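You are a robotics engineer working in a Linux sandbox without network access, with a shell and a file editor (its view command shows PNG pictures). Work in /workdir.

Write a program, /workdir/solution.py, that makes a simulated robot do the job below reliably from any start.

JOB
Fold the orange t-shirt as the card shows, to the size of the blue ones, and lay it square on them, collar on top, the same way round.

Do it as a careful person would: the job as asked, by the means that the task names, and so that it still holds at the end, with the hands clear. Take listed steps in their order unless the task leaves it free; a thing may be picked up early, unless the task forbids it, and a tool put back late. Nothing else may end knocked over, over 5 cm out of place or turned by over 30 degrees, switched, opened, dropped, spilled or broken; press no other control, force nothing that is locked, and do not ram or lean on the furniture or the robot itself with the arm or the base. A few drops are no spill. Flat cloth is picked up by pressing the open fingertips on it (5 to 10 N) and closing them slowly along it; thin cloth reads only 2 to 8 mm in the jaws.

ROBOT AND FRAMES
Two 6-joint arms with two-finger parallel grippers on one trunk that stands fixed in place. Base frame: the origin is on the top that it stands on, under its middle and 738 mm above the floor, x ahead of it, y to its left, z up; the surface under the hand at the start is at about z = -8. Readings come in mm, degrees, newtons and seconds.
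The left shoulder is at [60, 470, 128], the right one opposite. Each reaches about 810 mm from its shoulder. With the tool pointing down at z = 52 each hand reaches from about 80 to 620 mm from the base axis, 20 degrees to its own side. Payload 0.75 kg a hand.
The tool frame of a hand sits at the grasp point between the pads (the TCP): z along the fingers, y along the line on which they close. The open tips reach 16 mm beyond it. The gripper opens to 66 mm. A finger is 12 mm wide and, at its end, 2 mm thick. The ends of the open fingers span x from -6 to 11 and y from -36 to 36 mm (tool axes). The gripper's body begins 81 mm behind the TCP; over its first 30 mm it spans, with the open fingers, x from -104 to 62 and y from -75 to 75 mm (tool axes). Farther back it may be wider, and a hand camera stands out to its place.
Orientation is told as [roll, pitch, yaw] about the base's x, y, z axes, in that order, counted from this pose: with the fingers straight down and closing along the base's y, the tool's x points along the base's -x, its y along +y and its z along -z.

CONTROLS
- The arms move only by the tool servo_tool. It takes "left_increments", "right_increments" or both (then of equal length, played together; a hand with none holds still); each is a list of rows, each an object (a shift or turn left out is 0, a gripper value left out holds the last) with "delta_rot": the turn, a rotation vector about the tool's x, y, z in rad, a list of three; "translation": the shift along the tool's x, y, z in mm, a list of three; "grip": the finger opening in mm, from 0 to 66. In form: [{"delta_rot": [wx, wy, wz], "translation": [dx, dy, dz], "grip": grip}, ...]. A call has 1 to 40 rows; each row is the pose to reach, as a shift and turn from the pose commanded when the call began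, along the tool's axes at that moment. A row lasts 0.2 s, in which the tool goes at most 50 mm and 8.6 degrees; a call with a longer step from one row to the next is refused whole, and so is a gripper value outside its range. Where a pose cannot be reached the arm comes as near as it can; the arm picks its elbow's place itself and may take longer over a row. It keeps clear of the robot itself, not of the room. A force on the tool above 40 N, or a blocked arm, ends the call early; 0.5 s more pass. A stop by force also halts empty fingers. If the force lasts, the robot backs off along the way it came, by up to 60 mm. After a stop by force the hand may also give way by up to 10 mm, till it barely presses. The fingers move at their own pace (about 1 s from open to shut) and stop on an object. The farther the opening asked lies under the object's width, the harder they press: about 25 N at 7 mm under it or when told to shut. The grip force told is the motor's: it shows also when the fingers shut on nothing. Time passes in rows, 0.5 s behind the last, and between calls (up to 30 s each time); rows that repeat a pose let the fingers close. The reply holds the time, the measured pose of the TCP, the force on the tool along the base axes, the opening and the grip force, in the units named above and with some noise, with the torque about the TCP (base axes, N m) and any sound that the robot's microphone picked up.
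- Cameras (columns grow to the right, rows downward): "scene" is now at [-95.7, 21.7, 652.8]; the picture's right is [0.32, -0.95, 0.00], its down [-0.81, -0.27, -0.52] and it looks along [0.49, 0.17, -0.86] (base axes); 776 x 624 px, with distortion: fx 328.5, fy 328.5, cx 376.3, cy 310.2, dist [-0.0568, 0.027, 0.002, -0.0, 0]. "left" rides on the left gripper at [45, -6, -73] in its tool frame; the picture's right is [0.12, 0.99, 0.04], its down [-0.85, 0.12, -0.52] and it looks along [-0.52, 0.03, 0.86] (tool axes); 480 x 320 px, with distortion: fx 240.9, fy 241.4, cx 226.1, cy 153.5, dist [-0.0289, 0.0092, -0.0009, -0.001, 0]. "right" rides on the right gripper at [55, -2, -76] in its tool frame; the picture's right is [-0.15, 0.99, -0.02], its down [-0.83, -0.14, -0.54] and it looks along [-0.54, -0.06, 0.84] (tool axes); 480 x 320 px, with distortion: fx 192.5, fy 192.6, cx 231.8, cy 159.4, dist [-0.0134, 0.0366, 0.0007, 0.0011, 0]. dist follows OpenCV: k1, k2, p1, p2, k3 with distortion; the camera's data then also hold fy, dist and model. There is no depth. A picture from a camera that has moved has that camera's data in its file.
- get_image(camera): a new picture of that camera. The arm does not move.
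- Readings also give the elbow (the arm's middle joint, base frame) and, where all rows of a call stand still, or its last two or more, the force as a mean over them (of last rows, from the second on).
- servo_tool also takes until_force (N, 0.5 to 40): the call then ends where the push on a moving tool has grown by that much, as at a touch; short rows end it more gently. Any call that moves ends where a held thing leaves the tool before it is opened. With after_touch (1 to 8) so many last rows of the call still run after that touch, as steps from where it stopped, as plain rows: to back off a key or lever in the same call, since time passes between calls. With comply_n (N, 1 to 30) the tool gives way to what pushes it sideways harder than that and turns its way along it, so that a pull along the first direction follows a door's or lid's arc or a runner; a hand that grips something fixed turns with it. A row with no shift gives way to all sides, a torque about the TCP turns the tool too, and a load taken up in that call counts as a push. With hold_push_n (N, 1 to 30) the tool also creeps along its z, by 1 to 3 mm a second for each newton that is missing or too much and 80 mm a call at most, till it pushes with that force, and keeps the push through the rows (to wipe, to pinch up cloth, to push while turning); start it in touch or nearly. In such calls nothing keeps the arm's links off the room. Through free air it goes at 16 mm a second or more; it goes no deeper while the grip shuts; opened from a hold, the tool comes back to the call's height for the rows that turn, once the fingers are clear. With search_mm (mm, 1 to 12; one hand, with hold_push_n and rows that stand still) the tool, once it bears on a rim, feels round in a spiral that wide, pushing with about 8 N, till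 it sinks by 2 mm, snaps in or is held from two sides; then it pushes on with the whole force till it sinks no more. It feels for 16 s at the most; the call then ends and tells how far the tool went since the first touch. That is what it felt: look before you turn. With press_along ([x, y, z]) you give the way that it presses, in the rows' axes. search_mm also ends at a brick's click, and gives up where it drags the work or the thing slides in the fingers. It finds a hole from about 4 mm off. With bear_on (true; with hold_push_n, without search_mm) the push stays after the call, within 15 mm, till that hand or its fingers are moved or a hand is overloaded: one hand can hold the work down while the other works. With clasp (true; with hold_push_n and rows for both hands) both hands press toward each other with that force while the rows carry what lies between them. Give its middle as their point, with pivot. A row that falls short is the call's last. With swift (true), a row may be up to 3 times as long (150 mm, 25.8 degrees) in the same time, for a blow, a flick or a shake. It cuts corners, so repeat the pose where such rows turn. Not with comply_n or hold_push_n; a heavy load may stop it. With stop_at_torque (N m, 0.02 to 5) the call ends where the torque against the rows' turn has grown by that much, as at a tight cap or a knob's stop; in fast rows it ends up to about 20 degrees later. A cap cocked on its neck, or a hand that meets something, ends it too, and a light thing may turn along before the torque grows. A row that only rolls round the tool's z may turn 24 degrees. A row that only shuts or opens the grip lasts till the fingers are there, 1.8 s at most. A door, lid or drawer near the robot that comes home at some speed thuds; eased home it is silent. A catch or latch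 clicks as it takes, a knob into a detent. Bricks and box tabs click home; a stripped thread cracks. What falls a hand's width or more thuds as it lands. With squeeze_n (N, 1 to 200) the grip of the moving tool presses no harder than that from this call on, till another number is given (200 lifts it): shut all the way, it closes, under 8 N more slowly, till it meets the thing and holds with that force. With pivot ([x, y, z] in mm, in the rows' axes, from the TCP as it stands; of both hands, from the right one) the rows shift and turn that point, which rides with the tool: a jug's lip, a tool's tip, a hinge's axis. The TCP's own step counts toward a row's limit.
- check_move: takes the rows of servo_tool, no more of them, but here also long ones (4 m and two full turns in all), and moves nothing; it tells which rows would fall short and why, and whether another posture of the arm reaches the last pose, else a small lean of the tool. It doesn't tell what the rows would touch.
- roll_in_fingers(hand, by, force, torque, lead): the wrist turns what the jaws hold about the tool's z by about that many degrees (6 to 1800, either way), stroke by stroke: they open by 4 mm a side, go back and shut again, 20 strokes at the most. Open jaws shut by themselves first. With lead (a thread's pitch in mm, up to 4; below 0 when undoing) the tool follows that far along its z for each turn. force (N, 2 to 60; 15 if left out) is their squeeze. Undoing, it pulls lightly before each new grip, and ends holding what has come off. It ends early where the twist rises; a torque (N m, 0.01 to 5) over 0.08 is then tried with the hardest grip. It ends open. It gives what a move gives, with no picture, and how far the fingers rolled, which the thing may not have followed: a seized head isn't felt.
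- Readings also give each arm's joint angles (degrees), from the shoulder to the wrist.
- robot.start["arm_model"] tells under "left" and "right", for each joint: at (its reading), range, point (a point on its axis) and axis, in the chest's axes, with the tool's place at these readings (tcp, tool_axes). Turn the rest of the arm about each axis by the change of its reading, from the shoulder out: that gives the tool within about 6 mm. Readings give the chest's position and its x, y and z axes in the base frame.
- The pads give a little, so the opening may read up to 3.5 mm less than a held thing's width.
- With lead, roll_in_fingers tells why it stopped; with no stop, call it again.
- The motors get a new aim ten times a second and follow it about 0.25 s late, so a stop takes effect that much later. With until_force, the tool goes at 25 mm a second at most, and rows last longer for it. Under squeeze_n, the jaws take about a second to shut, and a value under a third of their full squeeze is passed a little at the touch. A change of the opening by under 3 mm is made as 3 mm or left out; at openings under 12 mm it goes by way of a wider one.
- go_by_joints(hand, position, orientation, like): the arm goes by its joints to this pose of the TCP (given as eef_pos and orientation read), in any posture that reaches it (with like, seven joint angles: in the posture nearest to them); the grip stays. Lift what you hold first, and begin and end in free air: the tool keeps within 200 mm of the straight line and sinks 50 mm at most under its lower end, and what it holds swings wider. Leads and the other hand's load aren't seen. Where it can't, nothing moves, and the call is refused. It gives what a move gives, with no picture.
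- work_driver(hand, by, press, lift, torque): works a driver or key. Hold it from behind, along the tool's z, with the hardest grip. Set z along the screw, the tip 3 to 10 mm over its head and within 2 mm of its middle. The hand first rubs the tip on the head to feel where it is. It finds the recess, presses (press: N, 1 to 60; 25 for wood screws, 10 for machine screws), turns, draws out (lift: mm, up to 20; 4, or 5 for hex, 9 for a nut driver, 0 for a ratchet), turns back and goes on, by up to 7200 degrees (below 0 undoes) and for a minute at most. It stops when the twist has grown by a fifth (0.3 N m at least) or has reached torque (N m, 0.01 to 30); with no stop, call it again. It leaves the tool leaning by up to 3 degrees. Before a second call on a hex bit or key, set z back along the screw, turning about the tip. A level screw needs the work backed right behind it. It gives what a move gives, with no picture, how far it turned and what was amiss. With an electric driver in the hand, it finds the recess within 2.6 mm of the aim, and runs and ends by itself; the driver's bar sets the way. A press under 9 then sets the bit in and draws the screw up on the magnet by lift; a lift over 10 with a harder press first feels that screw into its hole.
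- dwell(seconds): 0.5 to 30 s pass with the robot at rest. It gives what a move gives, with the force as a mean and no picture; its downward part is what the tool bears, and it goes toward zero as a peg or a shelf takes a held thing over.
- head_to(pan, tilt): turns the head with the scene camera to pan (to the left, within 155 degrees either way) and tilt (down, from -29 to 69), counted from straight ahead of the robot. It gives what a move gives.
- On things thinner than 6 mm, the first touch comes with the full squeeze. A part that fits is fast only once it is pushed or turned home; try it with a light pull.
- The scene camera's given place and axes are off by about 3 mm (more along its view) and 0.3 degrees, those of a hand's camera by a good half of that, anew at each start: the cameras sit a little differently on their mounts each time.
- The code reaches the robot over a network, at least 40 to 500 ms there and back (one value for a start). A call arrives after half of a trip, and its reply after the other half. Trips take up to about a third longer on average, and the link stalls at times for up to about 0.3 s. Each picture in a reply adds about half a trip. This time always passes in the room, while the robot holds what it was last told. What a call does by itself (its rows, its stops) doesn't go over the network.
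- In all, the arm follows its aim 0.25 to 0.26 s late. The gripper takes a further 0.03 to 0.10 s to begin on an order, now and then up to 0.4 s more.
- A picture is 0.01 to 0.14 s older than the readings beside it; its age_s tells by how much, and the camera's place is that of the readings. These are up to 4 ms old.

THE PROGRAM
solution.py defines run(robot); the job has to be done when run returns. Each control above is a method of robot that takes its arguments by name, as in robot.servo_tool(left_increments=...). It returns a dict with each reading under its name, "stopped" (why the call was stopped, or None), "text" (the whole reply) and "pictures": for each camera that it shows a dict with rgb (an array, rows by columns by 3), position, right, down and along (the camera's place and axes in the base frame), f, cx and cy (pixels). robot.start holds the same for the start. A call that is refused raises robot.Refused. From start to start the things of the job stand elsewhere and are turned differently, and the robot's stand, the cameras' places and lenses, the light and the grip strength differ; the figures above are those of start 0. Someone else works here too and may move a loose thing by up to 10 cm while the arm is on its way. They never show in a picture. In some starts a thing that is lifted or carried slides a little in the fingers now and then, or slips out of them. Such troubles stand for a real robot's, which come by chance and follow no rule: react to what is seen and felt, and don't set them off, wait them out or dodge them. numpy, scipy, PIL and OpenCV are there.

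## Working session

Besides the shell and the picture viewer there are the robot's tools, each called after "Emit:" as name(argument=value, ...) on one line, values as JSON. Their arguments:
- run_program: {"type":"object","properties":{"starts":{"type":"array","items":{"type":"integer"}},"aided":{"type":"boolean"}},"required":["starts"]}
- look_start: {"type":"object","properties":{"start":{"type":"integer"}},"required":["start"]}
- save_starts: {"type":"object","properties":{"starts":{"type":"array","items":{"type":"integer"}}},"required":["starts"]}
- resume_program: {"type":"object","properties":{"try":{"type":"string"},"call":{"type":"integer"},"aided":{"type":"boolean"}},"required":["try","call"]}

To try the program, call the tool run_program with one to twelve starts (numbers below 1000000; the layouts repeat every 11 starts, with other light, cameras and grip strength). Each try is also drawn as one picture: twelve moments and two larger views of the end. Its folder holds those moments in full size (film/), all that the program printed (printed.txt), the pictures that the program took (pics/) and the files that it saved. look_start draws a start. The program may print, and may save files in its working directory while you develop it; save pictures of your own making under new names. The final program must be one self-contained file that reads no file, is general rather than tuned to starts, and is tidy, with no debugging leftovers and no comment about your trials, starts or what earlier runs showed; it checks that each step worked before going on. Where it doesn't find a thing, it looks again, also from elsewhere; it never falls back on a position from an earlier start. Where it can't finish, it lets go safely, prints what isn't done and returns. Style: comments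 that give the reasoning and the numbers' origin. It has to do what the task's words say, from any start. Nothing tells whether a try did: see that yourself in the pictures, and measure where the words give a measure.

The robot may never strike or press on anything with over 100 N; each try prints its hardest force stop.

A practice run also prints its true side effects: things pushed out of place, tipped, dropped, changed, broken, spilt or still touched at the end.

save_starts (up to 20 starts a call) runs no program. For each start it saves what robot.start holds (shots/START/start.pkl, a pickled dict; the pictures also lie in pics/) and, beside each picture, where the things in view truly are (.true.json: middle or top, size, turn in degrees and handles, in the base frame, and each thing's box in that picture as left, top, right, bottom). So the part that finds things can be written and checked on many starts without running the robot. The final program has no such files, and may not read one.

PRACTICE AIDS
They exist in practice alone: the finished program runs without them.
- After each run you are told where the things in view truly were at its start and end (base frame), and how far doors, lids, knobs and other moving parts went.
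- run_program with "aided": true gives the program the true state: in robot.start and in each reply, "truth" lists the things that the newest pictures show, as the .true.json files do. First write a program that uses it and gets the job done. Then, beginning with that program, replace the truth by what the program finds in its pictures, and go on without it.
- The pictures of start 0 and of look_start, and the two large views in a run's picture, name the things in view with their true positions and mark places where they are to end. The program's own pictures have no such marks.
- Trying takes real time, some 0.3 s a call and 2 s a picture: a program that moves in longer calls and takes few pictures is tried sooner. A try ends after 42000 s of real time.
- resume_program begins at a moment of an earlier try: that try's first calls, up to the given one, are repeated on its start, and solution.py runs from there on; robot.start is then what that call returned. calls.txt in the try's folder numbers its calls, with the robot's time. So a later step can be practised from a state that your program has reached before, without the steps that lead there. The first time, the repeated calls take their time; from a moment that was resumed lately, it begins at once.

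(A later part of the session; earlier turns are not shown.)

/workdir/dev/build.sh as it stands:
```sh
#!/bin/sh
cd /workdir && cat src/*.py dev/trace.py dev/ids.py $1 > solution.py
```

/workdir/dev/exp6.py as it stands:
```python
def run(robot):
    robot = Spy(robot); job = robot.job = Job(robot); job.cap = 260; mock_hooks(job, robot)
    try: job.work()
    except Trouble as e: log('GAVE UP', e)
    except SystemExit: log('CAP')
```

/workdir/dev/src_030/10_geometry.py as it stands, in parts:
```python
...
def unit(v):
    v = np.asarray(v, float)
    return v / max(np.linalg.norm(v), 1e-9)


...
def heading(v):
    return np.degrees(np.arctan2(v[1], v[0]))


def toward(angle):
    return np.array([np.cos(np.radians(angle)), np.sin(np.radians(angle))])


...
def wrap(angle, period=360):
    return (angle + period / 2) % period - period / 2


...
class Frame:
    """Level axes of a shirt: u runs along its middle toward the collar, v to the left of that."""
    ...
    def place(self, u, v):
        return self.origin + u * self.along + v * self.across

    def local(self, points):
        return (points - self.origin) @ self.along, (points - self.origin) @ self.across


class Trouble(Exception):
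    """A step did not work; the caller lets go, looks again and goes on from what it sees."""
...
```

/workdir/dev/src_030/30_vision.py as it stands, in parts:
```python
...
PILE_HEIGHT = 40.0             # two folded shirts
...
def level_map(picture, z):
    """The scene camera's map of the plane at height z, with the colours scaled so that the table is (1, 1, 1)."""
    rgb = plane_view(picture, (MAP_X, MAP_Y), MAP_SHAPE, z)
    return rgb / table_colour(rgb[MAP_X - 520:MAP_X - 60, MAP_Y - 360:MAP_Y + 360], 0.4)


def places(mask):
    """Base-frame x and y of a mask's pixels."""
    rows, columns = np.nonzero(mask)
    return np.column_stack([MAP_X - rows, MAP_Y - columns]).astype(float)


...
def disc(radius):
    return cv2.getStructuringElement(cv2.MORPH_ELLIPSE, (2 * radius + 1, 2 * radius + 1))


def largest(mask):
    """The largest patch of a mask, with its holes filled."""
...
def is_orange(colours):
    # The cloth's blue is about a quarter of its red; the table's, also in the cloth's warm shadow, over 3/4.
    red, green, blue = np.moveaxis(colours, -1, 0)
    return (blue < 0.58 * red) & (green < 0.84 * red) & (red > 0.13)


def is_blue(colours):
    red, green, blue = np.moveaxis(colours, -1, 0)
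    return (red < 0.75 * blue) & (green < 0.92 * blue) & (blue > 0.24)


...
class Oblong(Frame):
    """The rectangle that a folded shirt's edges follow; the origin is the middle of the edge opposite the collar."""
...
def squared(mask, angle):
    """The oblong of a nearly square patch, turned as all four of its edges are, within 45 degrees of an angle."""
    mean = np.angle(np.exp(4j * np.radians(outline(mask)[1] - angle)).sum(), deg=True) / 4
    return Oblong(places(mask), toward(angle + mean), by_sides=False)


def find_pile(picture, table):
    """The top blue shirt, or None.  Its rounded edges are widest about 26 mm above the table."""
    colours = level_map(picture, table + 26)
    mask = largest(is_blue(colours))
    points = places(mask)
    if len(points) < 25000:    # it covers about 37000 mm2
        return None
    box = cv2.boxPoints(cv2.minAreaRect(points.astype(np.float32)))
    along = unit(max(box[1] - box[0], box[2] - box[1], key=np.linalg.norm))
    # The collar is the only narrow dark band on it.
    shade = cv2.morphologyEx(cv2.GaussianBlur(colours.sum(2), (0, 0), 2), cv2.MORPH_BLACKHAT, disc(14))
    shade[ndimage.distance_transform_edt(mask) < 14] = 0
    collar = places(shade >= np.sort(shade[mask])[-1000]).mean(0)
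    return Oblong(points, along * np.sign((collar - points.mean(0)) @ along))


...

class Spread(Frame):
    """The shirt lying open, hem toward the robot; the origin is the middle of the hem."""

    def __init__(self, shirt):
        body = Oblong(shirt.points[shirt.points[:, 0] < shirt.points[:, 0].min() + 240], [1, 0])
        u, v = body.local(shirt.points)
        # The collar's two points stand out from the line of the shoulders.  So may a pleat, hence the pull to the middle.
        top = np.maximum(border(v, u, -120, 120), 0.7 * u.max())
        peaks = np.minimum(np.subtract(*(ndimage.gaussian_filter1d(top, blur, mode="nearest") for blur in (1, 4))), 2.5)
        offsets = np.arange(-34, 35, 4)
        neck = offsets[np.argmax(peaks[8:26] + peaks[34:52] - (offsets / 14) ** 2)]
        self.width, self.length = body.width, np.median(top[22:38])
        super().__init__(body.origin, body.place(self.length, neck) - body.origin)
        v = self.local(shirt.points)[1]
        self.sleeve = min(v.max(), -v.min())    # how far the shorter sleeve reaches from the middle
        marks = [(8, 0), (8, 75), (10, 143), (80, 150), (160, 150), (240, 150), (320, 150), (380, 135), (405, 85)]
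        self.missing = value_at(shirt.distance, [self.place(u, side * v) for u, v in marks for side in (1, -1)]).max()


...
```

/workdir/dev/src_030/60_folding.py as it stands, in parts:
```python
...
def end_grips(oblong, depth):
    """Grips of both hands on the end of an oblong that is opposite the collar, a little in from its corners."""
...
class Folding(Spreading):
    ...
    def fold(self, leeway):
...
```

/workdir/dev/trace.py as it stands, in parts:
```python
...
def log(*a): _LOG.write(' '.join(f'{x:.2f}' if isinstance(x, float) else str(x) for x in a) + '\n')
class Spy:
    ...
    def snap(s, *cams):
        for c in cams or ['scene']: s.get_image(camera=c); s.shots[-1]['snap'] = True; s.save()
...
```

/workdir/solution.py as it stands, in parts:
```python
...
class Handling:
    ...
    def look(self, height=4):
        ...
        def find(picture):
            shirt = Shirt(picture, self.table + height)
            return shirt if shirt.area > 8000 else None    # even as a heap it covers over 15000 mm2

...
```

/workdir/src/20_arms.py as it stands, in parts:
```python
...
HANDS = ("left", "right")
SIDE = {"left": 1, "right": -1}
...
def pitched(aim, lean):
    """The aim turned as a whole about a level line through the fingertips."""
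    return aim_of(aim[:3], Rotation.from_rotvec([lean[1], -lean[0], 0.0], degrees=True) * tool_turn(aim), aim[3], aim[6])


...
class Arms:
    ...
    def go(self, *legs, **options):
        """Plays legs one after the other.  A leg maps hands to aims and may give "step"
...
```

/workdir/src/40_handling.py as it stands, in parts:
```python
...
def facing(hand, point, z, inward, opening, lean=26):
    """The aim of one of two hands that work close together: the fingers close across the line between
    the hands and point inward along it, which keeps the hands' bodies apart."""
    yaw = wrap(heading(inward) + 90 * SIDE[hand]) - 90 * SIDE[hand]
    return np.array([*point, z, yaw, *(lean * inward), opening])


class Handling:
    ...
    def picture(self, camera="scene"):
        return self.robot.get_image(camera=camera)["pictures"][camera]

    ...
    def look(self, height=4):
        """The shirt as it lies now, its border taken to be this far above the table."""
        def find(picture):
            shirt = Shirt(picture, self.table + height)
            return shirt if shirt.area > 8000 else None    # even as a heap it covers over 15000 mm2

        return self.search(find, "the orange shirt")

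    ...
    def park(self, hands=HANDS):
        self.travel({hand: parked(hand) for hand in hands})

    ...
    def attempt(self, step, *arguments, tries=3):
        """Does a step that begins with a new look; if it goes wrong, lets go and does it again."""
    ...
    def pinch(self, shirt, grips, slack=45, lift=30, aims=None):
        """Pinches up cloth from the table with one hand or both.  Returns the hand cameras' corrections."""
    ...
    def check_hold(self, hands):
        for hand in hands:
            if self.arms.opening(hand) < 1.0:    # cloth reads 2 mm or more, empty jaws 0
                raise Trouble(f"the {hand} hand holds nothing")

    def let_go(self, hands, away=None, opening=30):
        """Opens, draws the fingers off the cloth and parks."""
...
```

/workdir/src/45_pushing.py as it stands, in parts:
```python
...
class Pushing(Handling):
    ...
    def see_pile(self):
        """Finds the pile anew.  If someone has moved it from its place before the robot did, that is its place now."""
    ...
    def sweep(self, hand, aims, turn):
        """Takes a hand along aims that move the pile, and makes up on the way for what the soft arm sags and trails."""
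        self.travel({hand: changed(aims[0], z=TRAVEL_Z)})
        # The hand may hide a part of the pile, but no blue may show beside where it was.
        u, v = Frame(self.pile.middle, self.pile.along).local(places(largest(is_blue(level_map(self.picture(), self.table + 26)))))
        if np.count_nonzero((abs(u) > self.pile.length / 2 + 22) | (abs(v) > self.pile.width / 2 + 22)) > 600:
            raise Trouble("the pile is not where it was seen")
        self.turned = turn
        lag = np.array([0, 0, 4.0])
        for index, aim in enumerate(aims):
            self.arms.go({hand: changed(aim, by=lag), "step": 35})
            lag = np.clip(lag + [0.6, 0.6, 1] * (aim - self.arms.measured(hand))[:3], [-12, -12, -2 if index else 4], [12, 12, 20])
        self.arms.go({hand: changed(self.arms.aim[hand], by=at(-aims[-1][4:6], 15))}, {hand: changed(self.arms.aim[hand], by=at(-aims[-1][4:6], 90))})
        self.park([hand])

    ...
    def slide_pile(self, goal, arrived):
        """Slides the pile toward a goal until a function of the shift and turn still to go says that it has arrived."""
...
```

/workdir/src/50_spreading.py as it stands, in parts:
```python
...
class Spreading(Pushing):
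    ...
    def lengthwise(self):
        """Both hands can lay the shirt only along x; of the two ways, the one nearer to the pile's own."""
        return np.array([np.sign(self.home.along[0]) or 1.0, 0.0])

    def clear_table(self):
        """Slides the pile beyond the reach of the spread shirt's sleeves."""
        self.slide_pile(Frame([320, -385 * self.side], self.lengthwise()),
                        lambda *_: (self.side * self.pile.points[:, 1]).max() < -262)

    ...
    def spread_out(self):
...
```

```bash
cd /workdir && mkdir -p dev/src_038 && cp src/*.py dev/src_038/ && cat dev/trace.py dev/ids.py dev/res.py dev/runmock.py dev/mock.py; cat dev/res.sh; cat dev/sh2.py
```

```text
# ===== development tracing (not part of the final program) =====
import pickle as _pickle, time as _time, sys as _sys
np.set_printoptions(precision=1, suppress=True, linewidth=220)
_LOG = open('log.txt', 'w', buffering=1)
def log(*a): _LOG.write(' '.join(f'{x:.2f}' if isinstance(x, float) else str(x) for x in a) + '\n')
class Spy:
    def __init__(s, robot):
        s.r = robot; s.start = robot.start; s.Refused = robot.Refused; s.n = 0; s.t0 = _time.time(); s.T = None; s.B = s.Bs = None; s.shots = []; s.job = None; s.marks = []; s.see(robot.start)
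    def see(s, o):
        for th in o.get('truth') or []:
            if 'orange' in th['name']: s.T = th
        b = [th for th in o.get('truth') or [] if 'blue' in th['name']]
        if b: s.B = max(b, key=lambda t: t['top_z']); s.Bs = [np.array(t['centre']).astype(int).tolist() for t in b]
    def __getattr__(s, name):
        def call(**kw):
            f = _sys._getframe(1); st = []
            while f and f.f_code.co_name not in ('run', '<module>'):
                if f.f_code.co_name not in ('go', '_play', 'do', 'attempt', 'picture', 'look', 'snap', 'work', '<lambda>', 'spread_step'): st.append(f.f_code.co_name)
                f = f.f_back
            tag = '.'.join(st[:3][::-1])
            try: o = getattr(s.r, name)(**kw)
            except s.Refused as e: log('REFUSED', tag, e); raise
            s.n += 1; s.see(o)
            line = f"{s.n} t={o.get('time_s')} r={_time.time()-s.t0:.0f} {name[:5]} {tag}"
            for h in HANDS:
                if name != 'check_move' and (h + '_increments' in kw or kw.get('hand') == h):
                    a = Arms.__new__(Arms); a.reply = o
                    line += f" | {h[0]} {a.measured(h)} g{o[h+'_grip_force']:.0f} F{np.round(o[h+'_ft_force']).astype(int)}"
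            if name == 'get_image':
                p = o['pictures'][kw['camera']]
                s.shots.append(dict(tag=tag, n=s.n, cam=kw['camera'], pic={k: v for k, v in p.items() if k != 'rgb'}, T=s.T, B=s.B, marks=[],
                                    st={h: v.copy() for h, v in s.job.arms.aim.items()}, z=getattr(s.job, 'table', -5), yc=getattr(s.job, 'lane', 0),
                                    job={k: v for k, v in vars(s.job).items() if isinstance(v, (int, float, str, dict))}))
                s.save()
                if s.T and kw['camera'] == 'scene': line += f" {np.array(s.T['own_corners'] + [s.T['neck']]).astype(int).tolist()} open {s.T['lies_open']} top {s.T['top_z']} B {s.Bs}"
            log(' '.join(line.split()))
            extra = [x for x in o['text'].split('\n') if x and not x.startswith(('time_s', 'left_', 'right_', 'chest', 'head', 'left joints', 'right joints', 'stops so', 'picture'))]
            if extra and name != 'get_image': log('   TEXT', extra)
            return o
        return call
    def note(s, *a):
        log('   note', *a); s.shots[-1]['note'] = a; s.save()
    def snap(s, *cams):
        for c in cams or ['scene']: s.get_image(camera=c); s.shots[-1]['snap'] = True; s.save()
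    def save(s): _pickle.dump(s.shots, open('shots.pkl', 'wb'))
    def mark(s, *pts):
        sc = [x for x in s.shots if x['cam'] == 'scene' and not x.get('snap')]
        if sc: sc[-1]['marks'].append(np.array([np.asarray(p, float)[:2] for p in pts])); s.save()
def mock_hooks(job, robot):
    if type(robot.r).__name__ != 'Mock': return
    plan, see, st = job.sweep, job.see_pile, []
    def plan2(hand, aims, turn):
        plan(hand, aims, turn); a = aims[1 if job.stacked else 0]
        st[:] = [Frame(a[:2], [1, 0]), Frame(aims[-1][:2], toward(turn))]
    def see2():
        if st:
            m = robot.r; mv = lambda p: [*st[1].place(*st[0].local(np.array(p[:2]))), p[2]]
            for t in m.blue: t['corners'] = [mv(c) for c in t['corners']]; t['centre'] = mv(t['centre'])
            m.pilepoly = np.array(m.blue[1]['corners'], np.float32)[:, :2]
            if job.stacked: m.X = np.array([mv(p) for p in m.X])
            st.clear()
        see()
    slide = job.slide_packet
    def slide2(angle, goal, wanted):
        slide(angle, goal, wanted); m = robot.r; A, B = Frame((m.X.min(0) + m.X.max(0))[:2] / 2, toward(angle)), Frame(goal, toward(wanted))
        m.X = np.array([[*B.place(*A.local(p[:2])), p[2]] for p in m.X])
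    job.sweep, job.see_pile, job.slide_packet = plan2, see2, slide2
IDS={(328.5, 376.3): 0, (356.0, 381.0): 1, (390.5, 367.2): 2, (360.6, 369.3): 3, (440.2, 391.4): 4, (360.6, 394.2): 5, (445.2, 386.9): 6, (381.0, 400.6): 7, (365.7, 403.1): 8, (357.1, 386.6): 9, (382.6, 374.0): 10, (358.3, 381.7): 11, (392.0, 376.8): 12, (397.6, 408.8): 13, (394.1, 390.3): 14, (438.1, 400.0): 15, (395.9, 401.7): 16, (385.1, 401.4): 17, (385.6, 386.0): 18, (416.6, 379.8): 19}
def start_id(robot):
    p=robot.start['pictures']['scene']; return IDS.get((p['f'],p['cx']),-1)
# res.py TRY CALL body.py : builds solution.py that restores the job state of that moment and runs body(job, robot)
import sys,pickle,glob,numpy as np
tr,call,body=sys.argv[1],int(sys.argv[2]),sys.argv[3]
S=pickle.load(open(f'/workdir/runs/{tr}/shots.pkl','rb'))
s=min(S,key=lambda s:abs(s['n']-call)); assert s['n']==call,[x['n'] for x in S]
def plain(v):
    if isinstance(v,dict): return {k:plain(x) for k,x in v.items()}
    return v.tolist() if hasattr(v,'tolist') else v
src=''.join(open(f).read() for f in sorted(glob.glob('/workdir/src/*.py'))+['/workdir/dev/trace.py',body])
src+=f'''
def run(robot):
    robot = Spy(robot); robot.n = {call}; job = robot.job = Job(robot)
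    vars(job).update({plain(s['job'])!r})
    job.arms.aim = {{h: np.array(v) for h, v in {plain(s['st'])!r}.items()}}; job.arms.unsure = set()
    if type(robot.r).__name__ == 'Mock': robot.r.restore(job, tool_pose)
    mock_hooks(job, robot); job.cap = 1e9
    try: body(job, robot)
    except Trouble as e: log('TROUBLE', e); robot.snap()
'''
open('/workdir/solution.py','w').write(src)
import sys,os,runpy,time,shutil,traceback; sys.path.insert(0,'/workdir/dev')
from mock import *
state=sys.argv[1]
for st in map(int,sys.argv[2].split(',')):
    d=f'/workdir/runs/mock_start{st}'; shutil.rmtree(d,ignore_errors=True); os.makedirs(d+'/pics'); os.chdir(d); t=time.time()
    m=Mock(st,state,seed=st+100*int(sys.argv[3]) if len(sys.argv)>3 else st)
    try: runpy.run_path('/workdir/solution.py')['run'](m)
    except Exception: traceback.print_exc()
    S=pickle.load(open('shots.pkl','rb')) if os.path.exists('shots.pkl') else []
    for k,(im,s) in enumerate(zip(m.pics[1:],S)): cv2.imwrite(f'pics/{k+1:03d}_{s["cam"]}.png',im[:,:,::-1])
    print('start',st,'robot s',round(m.t),'busy',round(m.busy),'real',round(time.time()-t))
"""Crude offline stand-in: ideal arms + single-layer PBD cloth. Only for catching coding errors."""
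import sys,pickle,json,os; sys.path.insert(0,'/workdir/dev')
from util import *
from scipy.spatial import Delaunay
HALF=np.array([[0,0],[147,0],[140,255],[172,240],[222,305],[128,385],[55,402],[50,412],[0,400]],float)
if os.path.exists('/workdir/dev/half.npy'): HALF=np.load('/workdir/dev/half.npy')
POLY=np.vstack([HALF[1:],(HALF*[-1,1])[-2:0:-1]])
def mesh(h=19):
    B=np.vstack([np.linspace(a,b,max(1,round(np.linalg.norm(b-a)/h)),endpoint=False) for a,b in zip(POLY,np.roll(POLY,-1,0))])
    c=POLY.astype(np.float32)
    I=[(x+(j%2)*h/2,y) for j,y in enumerate(np.arange(0,430,h*.866)) for x in np.arange(-14*h,260,h)]
    U=np.vstack([B,[p for p in I if cv2.pointPolygonTest(c,(float(p[0]),float(p[1])),True)>h*.5]])
    T=Delaunay(U).simplices; T=T[[cv2.pointPolygonTest(c,tuple(map(float,U[t].mean(0))),True)>1 for t in T]]
    return U,T
U,TRI=mesh()
ED={}
for t in TRI:
    for k in range(3): ED.setdefault(tuple(sorted((t[k],t[k-1]))),[]).append(t[k-2])
E=np.array(list(ED)); EB=np.array([v for v in ED.values() if len(v)==2])
def colour(E):
    out=[]
    for e in E:
        for used,l in out:
            if e[0] not in used and e[1] not in used: used.update(e); l.append(e); break
        else: out.append((set(e),[e]))
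    return [(np.array(l)[:,0],np.array(l)[:,1],np.linalg.norm(U[np.array(l)[:,0]]-U[np.array(l)[:,1]],axis=1)) for _,l in out]
CE,CB=colour(E),colour(EB)
near=lambda p:int(np.linalg.norm(U-p,axis=1).argmin())
KEY=[near(HALF[1]*[-1,1]),near(HALF[1]),near(HALF[4]),near(HALF[4]*[-1,1]),near(HALF[-1])]
class Mock:
    class Refused(Exception): pass
    def __init__(s,start,state='heap',seed=0,sol=None):
        s.rng=np.random.default_rng(seed); s.sol=sol
        s0=pickle.load(open(f'/workdir/shots/{start}/start.pkl','rb')); s.cam=s0['pictures']['scene']
        th=json.load(open(f'/workdir/shots/{start%11}/pics/000_scene.true.json'))['things']
        s.blue=sorted([t for t in th if 'blue' in t['name']],key=lambda t:t['top_z']); c=[t for t in th if 'orange' in t['name']][0]['centre']
        s.z=s.blue[1]['top_z']-40; s.t=0; s.busy=0; s.pics=[]
        s.pose={h:(np.array(s0[h+'_eef_pos'],float),rpy(*s0[h+'_orientation'])) for h in('left','right')}
        s.grip={h:66. for h in s.pose}; s.held={}; s.land=np.zeros(len(U))
        s.pilepoly=np.array(s.blue[1]['corners'],np.float32)[:,:2]
        if state=='heap':
            a=s.rng.uniform(0,6.28); W=(U-U.mean(0))@np.array([[np.cos(a),np.sin(a)],[-np.sin(a),np.cos(a)]])*[1,s.rng.choice([-1,1])]
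            s.X=np.column_stack([W+c[:2],np.full(len(U),s.z+450.)])+s.rng.normal(0,2,(len(U),3)); s.V=np.zeros_like(s.X)
            i=s.rng.integers(len(U)); p=np.array([c[0],c[1],s.z+450.]); s.X+=p-s.X[i]
            for k in range(260): s.step({0:([i],(p-[0,0,max(0,k-120)*3])[None])})
            for k in range(30): s.step({})
        else:
            y0=100 if s.blue[1]['centre'][1]<0 else -90
            s.X=np.column_stack([U[:,1]+120,y0-U[:,0]*(-1 if state=='down' else 1),np.full(len(U),s.z+2.)]); s.V=np.zeros_like(s.X)
        s.start={**s.reply(),'arm_model':s0['arm_model'],'pictures':{'scene':s.render()}}
    def restore(s,job,tool_pose):
        s.head_to(0,54); s.flat(110,job.lane)
        for h,a in job.arms.aim.items(): s.pose[h]=tool_pose(a); s.grip[h]=a[6]
    def flat(s,x,y):
        s.X=np.column_stack([U[:,1]+x,y+U[:,0],np.full(len(U),s.z+2.)]); s.V=np.zeros_like(s.X); s.held={}
    def step(s,pins,dt=.02):
        s.V[:,2]-=9810*dt; s.V*=.93; P=s.X+s.V*dt; w=np.ones(len(U))
        for i,p in pins.values(): w[i]=0; P[i]=p
        a=s.pilepoly; e=np.roll(a,-1,0)-a; d=s.X[:,None,:2]-a; cr=e[:,0]*d[...,1]-e[:,1]*d[...,0]
        floor=s.z+2+38*((cr>0).all(1)|(cr<0).all(1))
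        on=(P[:,2]<floor)&(w>0); P[on,:2]=s.X[on,:2]; P[on,2]=floor[on]+s.rng.uniform(0,.5,on.sum()); w[on]=.3
        for it in range(3):
            for i,p in pins.values():
                d=P-p[0]; L=np.linalg.norm(d,axis=1)+1e-9; P-=d*(np.maximum(0,1-1.02*np.linalg.norm(U-U[i[0]],axis=1)/L)*(w>0))[:,None]
            for grp,k in([(CB,.12)] if it==0 else [])+[(CE,1.)]:
                for a,b,r in grp:
                    d=P[a]-P[b]; L=np.sqrt((d*d).sum(1))+1e-9; d*=(k*(L-r)/L/(w[a]+w[b]+1e-9))[:,None]
                    P[a]-=d*w[a,None]; P[b]+=d*w[b,None]
            P[:,2]=np.maximum(P[:,2],floor)
        m=P[:,:2]-s.X[:,:2]; L=np.linalg.norm(m,axis=1)+1e-9; P[on,:2]-=(m*np.minimum(1,1.2/L)[:,None])[on]
        s.clock=getattr(s,'clock',0)+1; s.land[P[:,2]>floor+14]=s.clock
        s.V=(P-s.X)/dt; s.X=P
    def truth(s):
        X=np.round(s.X)
        return [dict(name='orange t-shirt',centre=X.mean(0).round().tolist(),own_corners=X[KEY[:4]].tolist(),neck=X[KEY[4]].tolist(),top_z=X[:,2].max(),lies_open=.5,corners=X[KEY[:4]].tolist())]+s.blue[::-1]
    def reply(s):
        o={'stopped':None,'text':'','pictures':{},'time_s':round(s.t,1),'truth':s.truth()}
        for h,(p,R) in s.pose.items():
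            o[h+'_eef_pos']=s.actual(h).tolist(); o[h+'_orientation']=Rot.from_matrix(R@DOWN).as_euler('xyz',degrees=True).tolist()
            o[h+'_opening']=max(s.grip[h],4 if h in s.held else 0); o[h+'_grip_force']=20*(s.grip[h]<1); o[h+'_ft_force']=[0,0,4+max(0,s.actual(h)[2]-p[2])]
        return o
    def actual(s,h):
        p,R=s.pose[h]; p=p+[0,0,max(0,s.z-(p[2]+16*R[2,2]))]
        if len(s.held)==2:
            o='left' if h=='right' else 'right'; d=p+16*R[:,2]-s.pose[o][0]-16*s.pose[o][1][:,2]; L=np.linalg.norm(d)
            m=np.linalg.norm(U[s.held[h]][:,None]-U[s.held[o]][None],axis=-1).min()+10
            if L>m: p=p-d/L*(L-m)*.4
        return p
    def go_by_joints(s,hand,position,orientation):
        s.pose[hand]=(np.array(position),rpy(*orientation)); s.t+=1.5; return s.reply()
    def dwell(s,seconds): s.t+=seconds; return s.reply()
    def check_move(s,**k): return {**s.reply(),'text':'all rows are reached'}
    def head_to(s,pan,tilt):
        a,t=np.radians([pan,tilt]); u=np.array([np.cos(a),np.sin(a),0]); al=u*np.cos(t)-[0,0,np.sin(t)]; r=np.array([u[1],-u[0],0])
        s.cam={**s.cam,'along':al,'right':r,'down':np.cross(al,r),'position':np.array([-88,70*u[1],657.])}; s.t+=1.2; return s.reply()
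    def servo_tool(s,swift=False,**kw):
        inc={k.split('_')[0]:v for k,v in kw.items() if k.endswith('increments')}; json.dumps(kw)
        n={len(v) for v in inc.values()}; assert len(n)==1 and 1<=max(n)<=40
        base=dict(s.pose); f=3 if swift else 1; awake=0
        for k in range(max(n)+2):
            prev={h:s.actual(h)+16*s.pose[h][1][:,2] for h in s.pose}
            for h,rows in inc.items():
                r=rows[min(k,len(rows)-1)]; p0,R0=base[h]; p=p0+R0@r['translation']; R=R0@Rot.from_rotvec(r['delta_rot']).as_matrix()
                assert np.linalg.norm(p-s.pose[h][0])<=50*f and np.degrees(Rot.from_matrix(R.T@s.pose[h][1]).magnitude())<=8.6*f
                s.pose[h]=(p,R); g=r.get('grip',s.grip[h]); assert 0<=g<=66
                tip=p+16*R[:,2]
                if tip[2]<s.z-20: print('MOCK: deep',h,tip)
                if g<3 and s.grip[h]>=3:
                    d=np.linalg.norm(s.X[:,:2]-tip[:2],axis=1)+np.maximum(0,abs(s.X[:,2]-tip[2])-50)
                    i=np.nonzero(d<max(13,d.min()+1))[0]
                    if d.min()<22: s.held[h]=i[np.argsort(d[i])]
                if g>8: s.held.pop(h,None)
                s.grip[h]=g
            if s.held: awake=4
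            if awake:
                awake-=1; s.busy+=.2; cur={h:s.actual(h)+16*s.pose[h][1][:,2] for h in s.held}
                for j in range(1,11): s.step({h:(i,np.tile(prev[h]+(cur[h]-prev[h])*j/10+[0,0,4],(len(i),1))) for h,i in s.held.items()})
            s.t+=.2
        return s.reply()
    def render(s):
        im=np.full((624,776,3),200,np.uint8); px=lambda P:np.round(project(s.cam,P)*16).astype(np.int32)
        for t in s.blue:
            C=np.array(t['corners'],float); i=np.argsort(C[:,2]); a=C[i[:2],:2].mean(0); b=C[i[2:],:2].mean(0); u=(b-a)/np.linalg.norm(b-a); v=np.array([-u[1],u[0]])
            f=lambda L:px(np.array([[*(a+u*y+v*x),t['top_z']-10] for x,y in L]))
            cv2.fillPoly(im,[f([(-75,8),(75,8),(82,16),(89,195),(55,212),(50,222),(25,213),(0,211),(-25,213),(-50,222),(-55,212),(-89,195),(-82,16)])],(70,110,180),cv2.LINE_AA,4)
            cv2.polylines(im,[f([(55*np.cos(q),212-52*np.sin(q)) for q in np.linspace(0,3.14,12)])],False,(55,88,145),6,cv2.LINE_AA,4)
        X=s.X; n=np.cross(X[TRI[:,1]]-X[TRI[:,0]],X[TRI[:,2]]-X[TRI[:,0]]); front=(n*(s.cam['position']-X[TRI[:,0]])).sum(1)>0
        c=U[TRI].mean(1); fish=((c[:,0]/52)**2+((c[:,1]-275)/24)**2<1)&~front; wave=(abs(c[:,0])<55)&(abs(c[:,1]-228)<5)&~front
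        uv=px(X)
        for k in np.argsort(s.land[TRI].mean(1)+X[TRI,2].mean(1)*.01):
            cv2.fillConvexPoly(im,uv[TRI[k]],(205,205,195) if fish[k] else (70,55,65) if wave[k] else (190,110,40),8,4)
        s.pics.append(im); return {**s.cam,'rgb':im}
    def get_image(s,camera): s.t+=.2; return {**s.reply(),'pictures':{camera:s.render()}}
#!/bin/sh
# res.sh res ncol half [all] : compact log + pile-centred pictures of the newest run
cd /workdir; rm -f pics/a.png; d=$(ls -d runs/0* runs/1* 2>/dev/null | sort | tail -1); r=$(basename $d | cut -c1-3); s=$(basename $d | sed 's/.*start//'); echo $d
grep -v "park\|travel\|sweep\|hover\|pinch.search\|get_i [a-z_.]*$" $d/log.txt | sed 's/ t=None r=[0-9]* get_i [a-z_.]*//; s/ r=[0-9]* servo//; s/np.float64//g; s/, /,/g; s/open 0\.[0-9]* //' | cut -c1-175
python3 - $r $s $@ <<'EOP'
import sys; sys.path.insert(0,'/workdir/dev')
from sh2 import *
d=dirs(sys.argv[1],sys.argv[2])[0]; h=int(sys.argv[5])
grid([tile(d,{**s,'snap':s.get('snap') and s['st']['left'][2]>130},float(sys.argv[3]),(h,h),s['B']['centre'],45) for s in shots(d) if s['B'] and (s['cam']=='scene' or len(sys.argv)>6) and not any(k in s['tag'] for k in('pinch','sweep'))],int(sys.argv[4]))
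EOP
# usage: sh2.py RUN starts res ncol selector   selector: python expr on (S, k, s) list -> indexes
import sys; sys.path.insert(0,'/workdir/dev')
from util import *
def dirs(run,starts):
    ds=sorted(sum([glob.glob(f'/workdir/runs/{r}_*') for r in run.split(',')],[]),key=lambda d:(int(d.split('start')[1].split('_')[0]),d))
    return [d for d in ds if starts=='all' or d.split('start')[1].split('_')[0] in starts.split(',')]
def air(s): return any(v[2]>60 and v[-1]<1 for v in s['st'].values())
def tile(d,s,res,half=(280,280),cen=None,dz=4):
    p=load(s)
    if s['cam']!='scene':
        k=2*half[1]/res/480; im=cv2.resize(p['rgb'],None,fx=k,fy=k,interpolation=cv2.INTER_AREA)
    elif air(s) and s.get('snap'):
        c=project(p,np.mean([v[:3]-[0,0,min(v[2]/2,130)] for v in s['st'].values() if v[-1]<1],0)); r=int(half[1]*.62)
        im=cv2.resize(cv2.getRectSubPix(p['rgb'],(2*r,int(2*r*half[0]/half[1])),(float(c[0]),float(c[1]))),(int(2*half[1]/res),int(2*half[0]/res)),interpolation=cv2.INTER_CUBIC)
    else:
        c=cen if cen is not None else (np.array(s['T']['centre']) if s.get('T') else s.get('cen',(320,0)))
        if half[0]>=270: c=(320,c[1])
        im=topdown(p,s.get('z',-5)+dz,c[0]-half[0],c[0]+half[0],c[1]-half[1],c[1]+half[1],res); f=lambda q:(int((c[1]+half[1]-q[1])/res),int((c[0]+half[0]-q[0])/res))
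        if s.get('T'):
            for q,col in zip(s['T']['own_corners']+[s['T']['neck']],[(255,0,0)]*2+[(0,200,0)]*2+[(0,0,255)]): cv2.circle(im,f(q),2,col,-1)
        for m in s.get('marks',[]):
            cv2.polylines(im,[np.array([f(q) for q in m],np.int32)],False,(0,255,255),1)
    return label(im,d.split('start')[1]+f" #{s.get('n','')} "+s['tag'][-18:]+(f" t{s['T']['top_z']-s['z']:.0f}" if s.get('T') else ''),.4)
```

```bash
cd /workdir && cat > src/70_stacking.py <<'EOF'
# ---------------------------------------------------------------------------
# Step 4 of the card: turn it over, onto the pile.
# ---------------------------------------------------------------------------

FOLD_GRIP = 34.0    # a shallower grip on the fold misses the side flaps inside it


class Stacking(Folding):
    def slide_packet(self, angle, goal, wanted):
        """Slides the folded shirt, whose heading is about angle, to a place and a wanted heading.
        Four fingertips pin all its layers together, so that it keeps its shape."""
        packet = squared(self.look(14).mask, angle)
        turn = wrap(wanted - heading(packet.along))
        log('slide', packet.middle, heading(packet.along), packet.width, packet.length, '->', goal, wanted)  #DEV

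        def leg(share, z, step):
            # In a turn the soft arms cut the corner, by about 14 mm each in 90 degrees.
            line, half = toward(90 + (share - 1 / 3) * turn), 60 + 14 * share * abs(turn) / 90
            middle = packet.middle + share * (goal - packet.middle)
            return {**{hand: facing(hand, middle + SIDE[hand] * half * line, self.floor[hand] + z, -SIDE[hand] * line, 60)
                       for hand in HANDS}, "step": step}

        self.arms.go(leg(0, 80, 48), *[leg(share, 9, 25) for share in np.linspace(0, 1, 7)], leg(1, 80, 40))
        self.park()

    def swap_places(self):
        """Slides the packet aside and the pile into the middle.  Turning the packet over will swap its ends,
        so it is left pointing against the pile."""
        along, goal = self.lengthwise(), np.array([280, 190 * self.side])
        if along[0] < 0:
            self.attempt(self.slide_packet, 0, goal, 0)
        else:
            self.attempt(self.slide_packet, 0, np.array([320, 100 * self.side]), -90 * self.side, tries=1)
            self.attempt(self.slide_packet, -90 * self.side, goal, 180, tries=1)
        self.slide_pile(Frame([305 - 20 * along[0], -60 * self.side], along),
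                        lambda way, turn: np.linalg.norm(way) < 25 and abs(turn) < 12)

    def holding(self, frame, spots, back, z, pitch=0, step=40):
        """A leg with the hands over their spots (u, v) in a frame, so much nearer to its collar and pointing toward that."""
        return {**{hand: pitched(facing(hand, frame.place(u + back, v), self.floor[hand] + z, -np.sign(v) * frame.across, 0),
                                 pitch * frame.along) for hand, (u, v) in spots.items()}, "step": step}

    def turn_over_onto_pile(self):
        """Hangs the packet up by its fold and lays it down with the other face up, the collar first."""
        arms, pile, shirt = self.arms, self.pile, self.look(14)
        packet = squared(shirt.mask, heading(-pile.along))
        log('packet', packet.middle, heading(packet.along), packet.width, packet.length)  #DEV
        grips = end_grips(packet, FOLD_GRIP)
        spots = {hand: packet.local(grip.point) for hand, grip in grips.items()}
        log('spots', spots)  #DEV
        self.pinch(shirt, grips, lift=14, aims=self.holding(packet, spots, 0, 0))
        # 3 mm outward each keep the fold taut.
        spots = {hand: (u, v + 3 * np.sign(v)) for hand, (u, v) in spots.items()}
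        arms.go(*[self.holding(packet, spots, *leg, step=32) for leg in ((25, 90), (90, 170), (120, 215), (120, 275))])
        self.check_hold(HANDS)
        self.stacked = True
        spots = {hand: (FOLD_GRIP, -v) for hand, (u, v) in spots.items()}
        # Cloth does not slide on cloth, so the loose ends come down from above, where they are to stay.  They hang
        # 200 mm below the hands and 20 to 45 mm ahead of them.  The legs count from the pile's edge at the collar.
        legs = [self.holding(pile, spots, pile.length - FOLD_GRIP - ahead, z, pitch) for ahead, z, pitch in (
            (-45, 275, 0), (-22, 248, 0), (-17, 218, 0), (43, 222, 0), (93, 208, 8), (148, 160, 20), (183, 105, 28),
            (198, PILE_HEIGHT + 24, 28))]
        arms.go(*legs[:2])
        self.robot.snap()  #DEV
        arms.go(*legs[2:])
        self.robot.snap()  #DEV
        self.check_hold(HANDS)
        self.let_go(HANDS, away={hand: -22 * pile.along for hand in HANDS})


class Job(Stacking):
    def work(self):
        self.attempt(self.survey)
        self.clear_table()
        self.spread_out()
        self.fold(20)
        self.swap_places()
        self.attempt(self.turn_over_onto_pile, tries=1)
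        self.look(54)
        self.slide_pile(self.home, lambda way, turn: np.linalg.norm(way) < 25 and abs(turn) < 14)
EOF
python3 - <<'EOF'
import re
p='/workdir/src/30_vision.py'; s=open(p).read()
old=s[s.index('def find_pile(picture, table):'):s.index('class Spread(Frame):')]
new='''def pile_patch(picture, table, stacked):
    """What the pile covers of the map, bare or with the orange shirt on it.  The rounded edges of the top blue
    shirt are widest about 26 mm above the table; under the orange one, mostly the lower blue one shows."""
    if not stacked:
        return largest(is_blue(level_map(picture, table + 26)))
    both = is_blue(level_map(picture, table + 20)) | is_orange(level_map(picture, table + PILE_HEIGHT + 14))
    return largest(cv2.morphologyEx(both.astype(np.uint8), cv2.MORPH_CLOSE, disc(12)))


def find_pile(picture, table):
    """The top blue shirt, or None."""
    mask = pile_patch(picture, table, False)
    points = places(mask)
    if len(points) < 25000:    # it covers about 37000 mm2
        return None
    box = cv2.boxPoints(cv2.minAreaRect(points.astype(np.float32)))
    along = unit(max(box[1] - box[0], box[2] - box[1], key=np.linalg.norm))
    # The collar is the only narrow dark band on it.
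    light = cv2.GaussianBlur(level_map(picture, table + 26).sum(2), (0, 0), 2)
    shade = cv2.morphologyEx(light, cv2.MORPH_BLACKHAT, disc(14))
    shade[ndimage.distance_transform_edt(mask) < 14] = 0
    collar = places(shade >= np.sort(shade[mask])[-1000]).mean(0)
    return Oblong(points, along * np.sign((collar - points.mean(0)) @ along))


def find_stack(picture, table, angle):
    """The pile with the orange shirt on it, whose heading is about angle, or None."""
    mask = pile_patch(picture, table, True)
    return squared(mask, angle) if mask.sum() > 25000 else None


'''
open(p,'w').write(s.replace(old,new))
p='/workdir/src/45_pushing.py'; s=open(p).read()
old=s[s.index('        # The hand may hide a part of the pile'):s.index('            raise Trouble("the pile is not where it was seen")')]
new='''        # The hand may hide a part of the pile, but nothing of it may show beside where it was.
        now = places(pile_patch(self.picture(), self.table, self.stacked))[::10]
        if np.count_nonzero(cKDTree(self.pile.points).query(now)[0] > 15) > 60:
'''
open(p,'w').write(s.replace(old,new))
EOF
cat > dev/b8.py <<'EOF'
def body(job, robot):
    job.see_pile(); job.home = Frame(job.pile.middle, job.pile.along)
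    if type(robot.r).__name__ == 'Mock': job.fold(100)
    job.swap_places()
    job.attempt(job.turn_over_onto_pile, tries=1)
    job.look(54)
    log(robot.T['centre'], robot.T['corners']); log(robot.B['corners'])
    job.slide_pile(job.home, lambda way, turn: np.linalg.norm(way) < 25 and abs(turn) < 14)
    log(robot.T['centre'], robot.T['corners']); log(robot.B['corners'])
EOF
cat dev/exp7.py; sh dev/build.sh dev/exp6.py; (timeout 500 python3 dev/runmock.py heap 0 > /tmp/m0.txt 2>&1 & timeout 500 python3 dev/runmock.py heap 6 > /tmp/m6.txt 2>&1; wait); cat /tmp/m0.txt /tmp/m6.txt; for s in 0 6; do echo == $s; grep -h "^TROUBLE\|^GAP\|^STEP\|^pattern\|^spread\|^stretch\|^fold\|^edge\|^size\|^slide\|^push\|^drag\|^pile\|^packet\|^GAVE\|^CAP" runs/mock_start$s/log.txt | cut -c1-150; done
```

```text
def run(robot):
    robot = Spy(robot); job = robot.job = Job(robot); job.cap = 260; mock_hooks(job, robot)
    job.spread_out = lambda: robot.r.flat(110, 0)
    try: job.work()
    except Trouble as e: log('GAVE UP', e)
start 0 robot s 33 busy 0 real 2
start 6 robot s 19 busy 0 real 2
== 0
pile [ 224.3 -186.8] 2.46 175.23 212.44
pile [ 224.3 -186.8] 2.46 175.23 212.44
drag right [  95.7 -198.2] -2.46
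pile [ 318.7 -384.6] -1.07 179.08 215.22
GAVE UP the orange shirt is not in view
== 6
pile [291.2 386. ] -178.80 178.11 226.28
pile [291.2 386. ] -178.80 178.11 226.28
GAVE UP the orange shirt is not in view
```

```bash
cd /workdir && sed -i 's/shirt.area > 8000/shirt.area > 300/' solution.py; (timeout 500 python3 dev/runmock.py heap 0 > /tmp/m0.txt 2>&1 & timeout 500 python3 dev/runmock.py heap 6 > /tmp/m6.txt 2>&1; wait); cat /tmp/m0.txt /tmp/m6.txt; for s in 0 6; do echo == $s; grep -h "^TROUBLE\|^GAP\|^STEP\|^pattern\|^spread\|^stretch\|^fold\|^edge\|^size\|^slide\|^push\|^drag\|^pile\|^packet\|^GAVE\|^CAP" runs/mock_start$s/log.txt | cut -c1-150; done
```

```text
start 0 robot s 278 busy 146 real 21
start 6 robot s 274 busy 167 real 22
== 0
pile [ 224.3 -186.8] 2.46 175.23 212.44
pile [ 224.3 -186.8] 2.46 175.23 212.44
drag right [  95.7 -198.2] -2.46
pile [ 318.7 -384.6] -1.07 179.08 215.22
pattern 6148 2.08 -100.00 hem 221.34868 sh 284.1777 up False
STEP heap
pattern 3911 0.99 -15.00 hem 226.97174 sh 320.49066 up False
GAP -5.59 145.16
stretch 480.00 469.11
STEP diagonal
pattern 88336 65.82 40.00 hem 219.5907 sh 2.8 up True
stretch 275.00 245.40
STEP sideways
pattern 98816 57.61 90.00 hem 17.984497 sh 58.92249 up False
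stretch 298.00 271.82
STEP hem
pattern 115755 56.52 0.00 hem 21.990696 sh 8.0 up False
stretch 298.00 273.22
STEP hem
pattern 114906 58.54 0.00 hem 16.196898 sh 30.165894 up False
stretch 298.00 285.46
STEP hem
pattern 110276 55.63 0.00 hem 62.54419 sh 0.0 up False
stretch 275.00 260.60
STEP shoulders
pattern 103805 68.45 180.00 hem 9.5907 sh 43.575195 up True
stretch 298.00 293.15
STEP hem
pattern 123053 64.40 0.00 hem 16.778297 sh 0.0 up False
spread [109.4   7.9] -4.35 w 299.53 l 405.79 sl 154.49 miss 14.0
stretch 298.00 273.22
STEP hem
pattern 116305 58.53 0.00 hem 23.7876 sh 10.7876 up False
stretch 480.00 465.93
STEP diagonal
pattern 90803 58.03 -40.00 hem 203.95349 sh 7.1937995 up False
GAP 5.12 100.68
stretch 275.00 253.46
STEP sideways
pattern 104980 62.80 85.00 hem 15.0 sh 55.165894 up False
CAP
== 6
pile [291.2 386. ] -178.80 178.11 226.28
pile [291.2 386. ] -178.80 178.11 226.28
pattern 4853 1.19 -175.00 hem 235.97986 sh 303.15143 up False
STEP heap
pattern 3971 1.57 -110.00 hem 218.95937 sh 326.79987 up False
stretch 480.00 446.38
STEP diagonal
pattern 68138 30.97 40.00 hem 252.19226 sh 17.575197 up False
TROUBLE lay_anew the hands would be in each other's way
STEP failed
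pattern 68138 30.97 40.00 hem 252.19226 sh 17.575197 up False
TROUBLE lay_anew the hands would be in each other's way
STEP failed
pattern 68138 30.97 40.00 hem 252.19226 sh 17.575197 up False
stretch 480.00 456.91
STEP diagonal
pattern 82629 36.45 35.00 hem 211.0 sh 26.793795 up False
stretch 249.65 216.62
STEP shoulders
pattern 78778 28.63 0.00 hem 50.0 sh 87.67908 up False
stretch 440.00 355.29
STEP diagonal
pattern 63784 28.04 100.00 hem 59.59692 sh 102.0 up False
stretch 274.15 216.33
STEP hem
pattern 68621 28.34 -5.00 hem 69.0 sh 164.1658 up False
stretch 241.78 213.22
STEP hem
pattern 64368 26.53 160.00 hem 143.87598 sh 113.5907 up False
stretch 480.00 458.19
STEP diagonal
pattern 78752 35.45 -110.00 hem 32.759693 sh 144.0 up False
stretch 287.33 245.47
STEP hem
pattern 105793 49.13 180.00 hem 24.768995 sh 21.581396 up False
CAP
```

```bash
cd /workdir && sh dev/build.sh dev/exp7.py; (timeout 550 python3 dev/runmock.py down 0,1,2,3,4,5 > /tmp/m0.txt 2>&1 & timeout 550 python3 dev/runmock.py down 6,7,8,9,10 > /tmp/m6.txt 2>&1; wait); cat /tmp/m0.txt /tmp/m6.txt; for s in 0 1 2 3 4 5 6 7 8 9 10; do echo == $s; grep -h "^TROUBLE\|^GAP\|^push\|^drag\|^GAVE\|^CAP" runs/mock_start$s/log.txt | cut -c1-100; done
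```

```text
start 0 robot s 137 busy 23 real 7
start 1 robot s 135 busy 23 real 6
start 2 robot s 132 busy 22 real 7
start 3 robot s 131 busy 22 real 7
start 4 robot s 147 busy 23 real 7
start 5 robot s 134 busy 22 real 7
start 6 robot s 123 busy 22 real 7
start 7 robot s 140 busy 23 real 7
start 8 robot s 146 busy 23 real 7
start 9 robot s 132 busy 22 real 7
start 10 robot s 129 busy 22 real 7
== 0
drag right [  95.7 -198.2] -2.46
drag right [-33.7 324.6] 1.07
push left 270 [34.6 90.3] -> [ 225.9 -191.7] 3.29
== 1
drag right [  58.3 -169.9] -0.96
drag right [-34.  323.9] 0.85
push left 270 [ 0.  88.6] -> [ 271.3 -198.8] -1.66
== 2
drag left [26.3 81.3] -17.42
drag left [   5.2 -324.4] 1.34
push right 270 [ 0.  87.5] -> [316.7 244.9] -179.90
push left 270 [-46.8  88.5] -> [291.4 304.9] -162.67
== 3
drag left [-13.2 100.6] -27.48
drag left [   2.8 -324.9] 0.90
push right 270 [16.3 90.2] -> [333.6 229.4] -167.17
push left 270 [ 9.4 91.4] -> [333.5 281.4] -153.74
== 4
drag right [ 188.3 -216.9] -7.16
drag right [-35.5 324.1] 1.20
push left 270 [39.5 87. ] -> [ 213.  -188.3] 8.73
push right 180 [108.3 -27. ] -> [ 135.2 -174.5] 6.44
== 5
drag left [-37.2 108.8] 44.92
drag left [   7.8 -326. ] 0.33
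push right 270 [ 7.3 88. ] -> [345.9 242.5] 145.94
push left 270 [14.9 89. ] -> [371.5 262.9] 135.27
== 6
drag left [  33.8 -326. ] -1.20
push right 270 [-27.8  89.3] -> [259.8 286.2] 162.43
push left 270 [-6.  89.4] -> [288.7 403.3] 178.65
== 7
drag right [-24.1 373.7] -26.45
push left 270 [16.2 89.6] -> [ 254.5 -274.9] 15.74
push right 270 [ 5.2 91.5] -> [ 307.2 -433.1] 26.68
== 8
drag right [ 134.5 -183.4] 14.16
drag right [-34.9 324.6] 0.97
push left 270 [40.  87.5] -> [ 201.3 -201.9] -9.16
push right 180 [108.3   1.2] -> [ 183.  -202.9] -14.01
== 9
drag left [ 57.2 169.2] -56.70
drag left [   5.1 -323.4] 0.43
push right 270 [-30.   88.5] -> [289.5 149.9] -149.90
push left 270 [-14.8  89.5] -> [246.6 224.7] -121.84
== 10
drag left [-96.9  24.7] -39.99
drag left [   2.3 -324.4] -0.52
push right 270 [47.3 89. ] -> [394.3 224. ] -179.33
push left 270 [12.  86.5] -> [410.8 351.5] -141.79
```

```bash
cd /workdir && sh dev/build.sh dev/exp6.py
```

```text
(no output)
```

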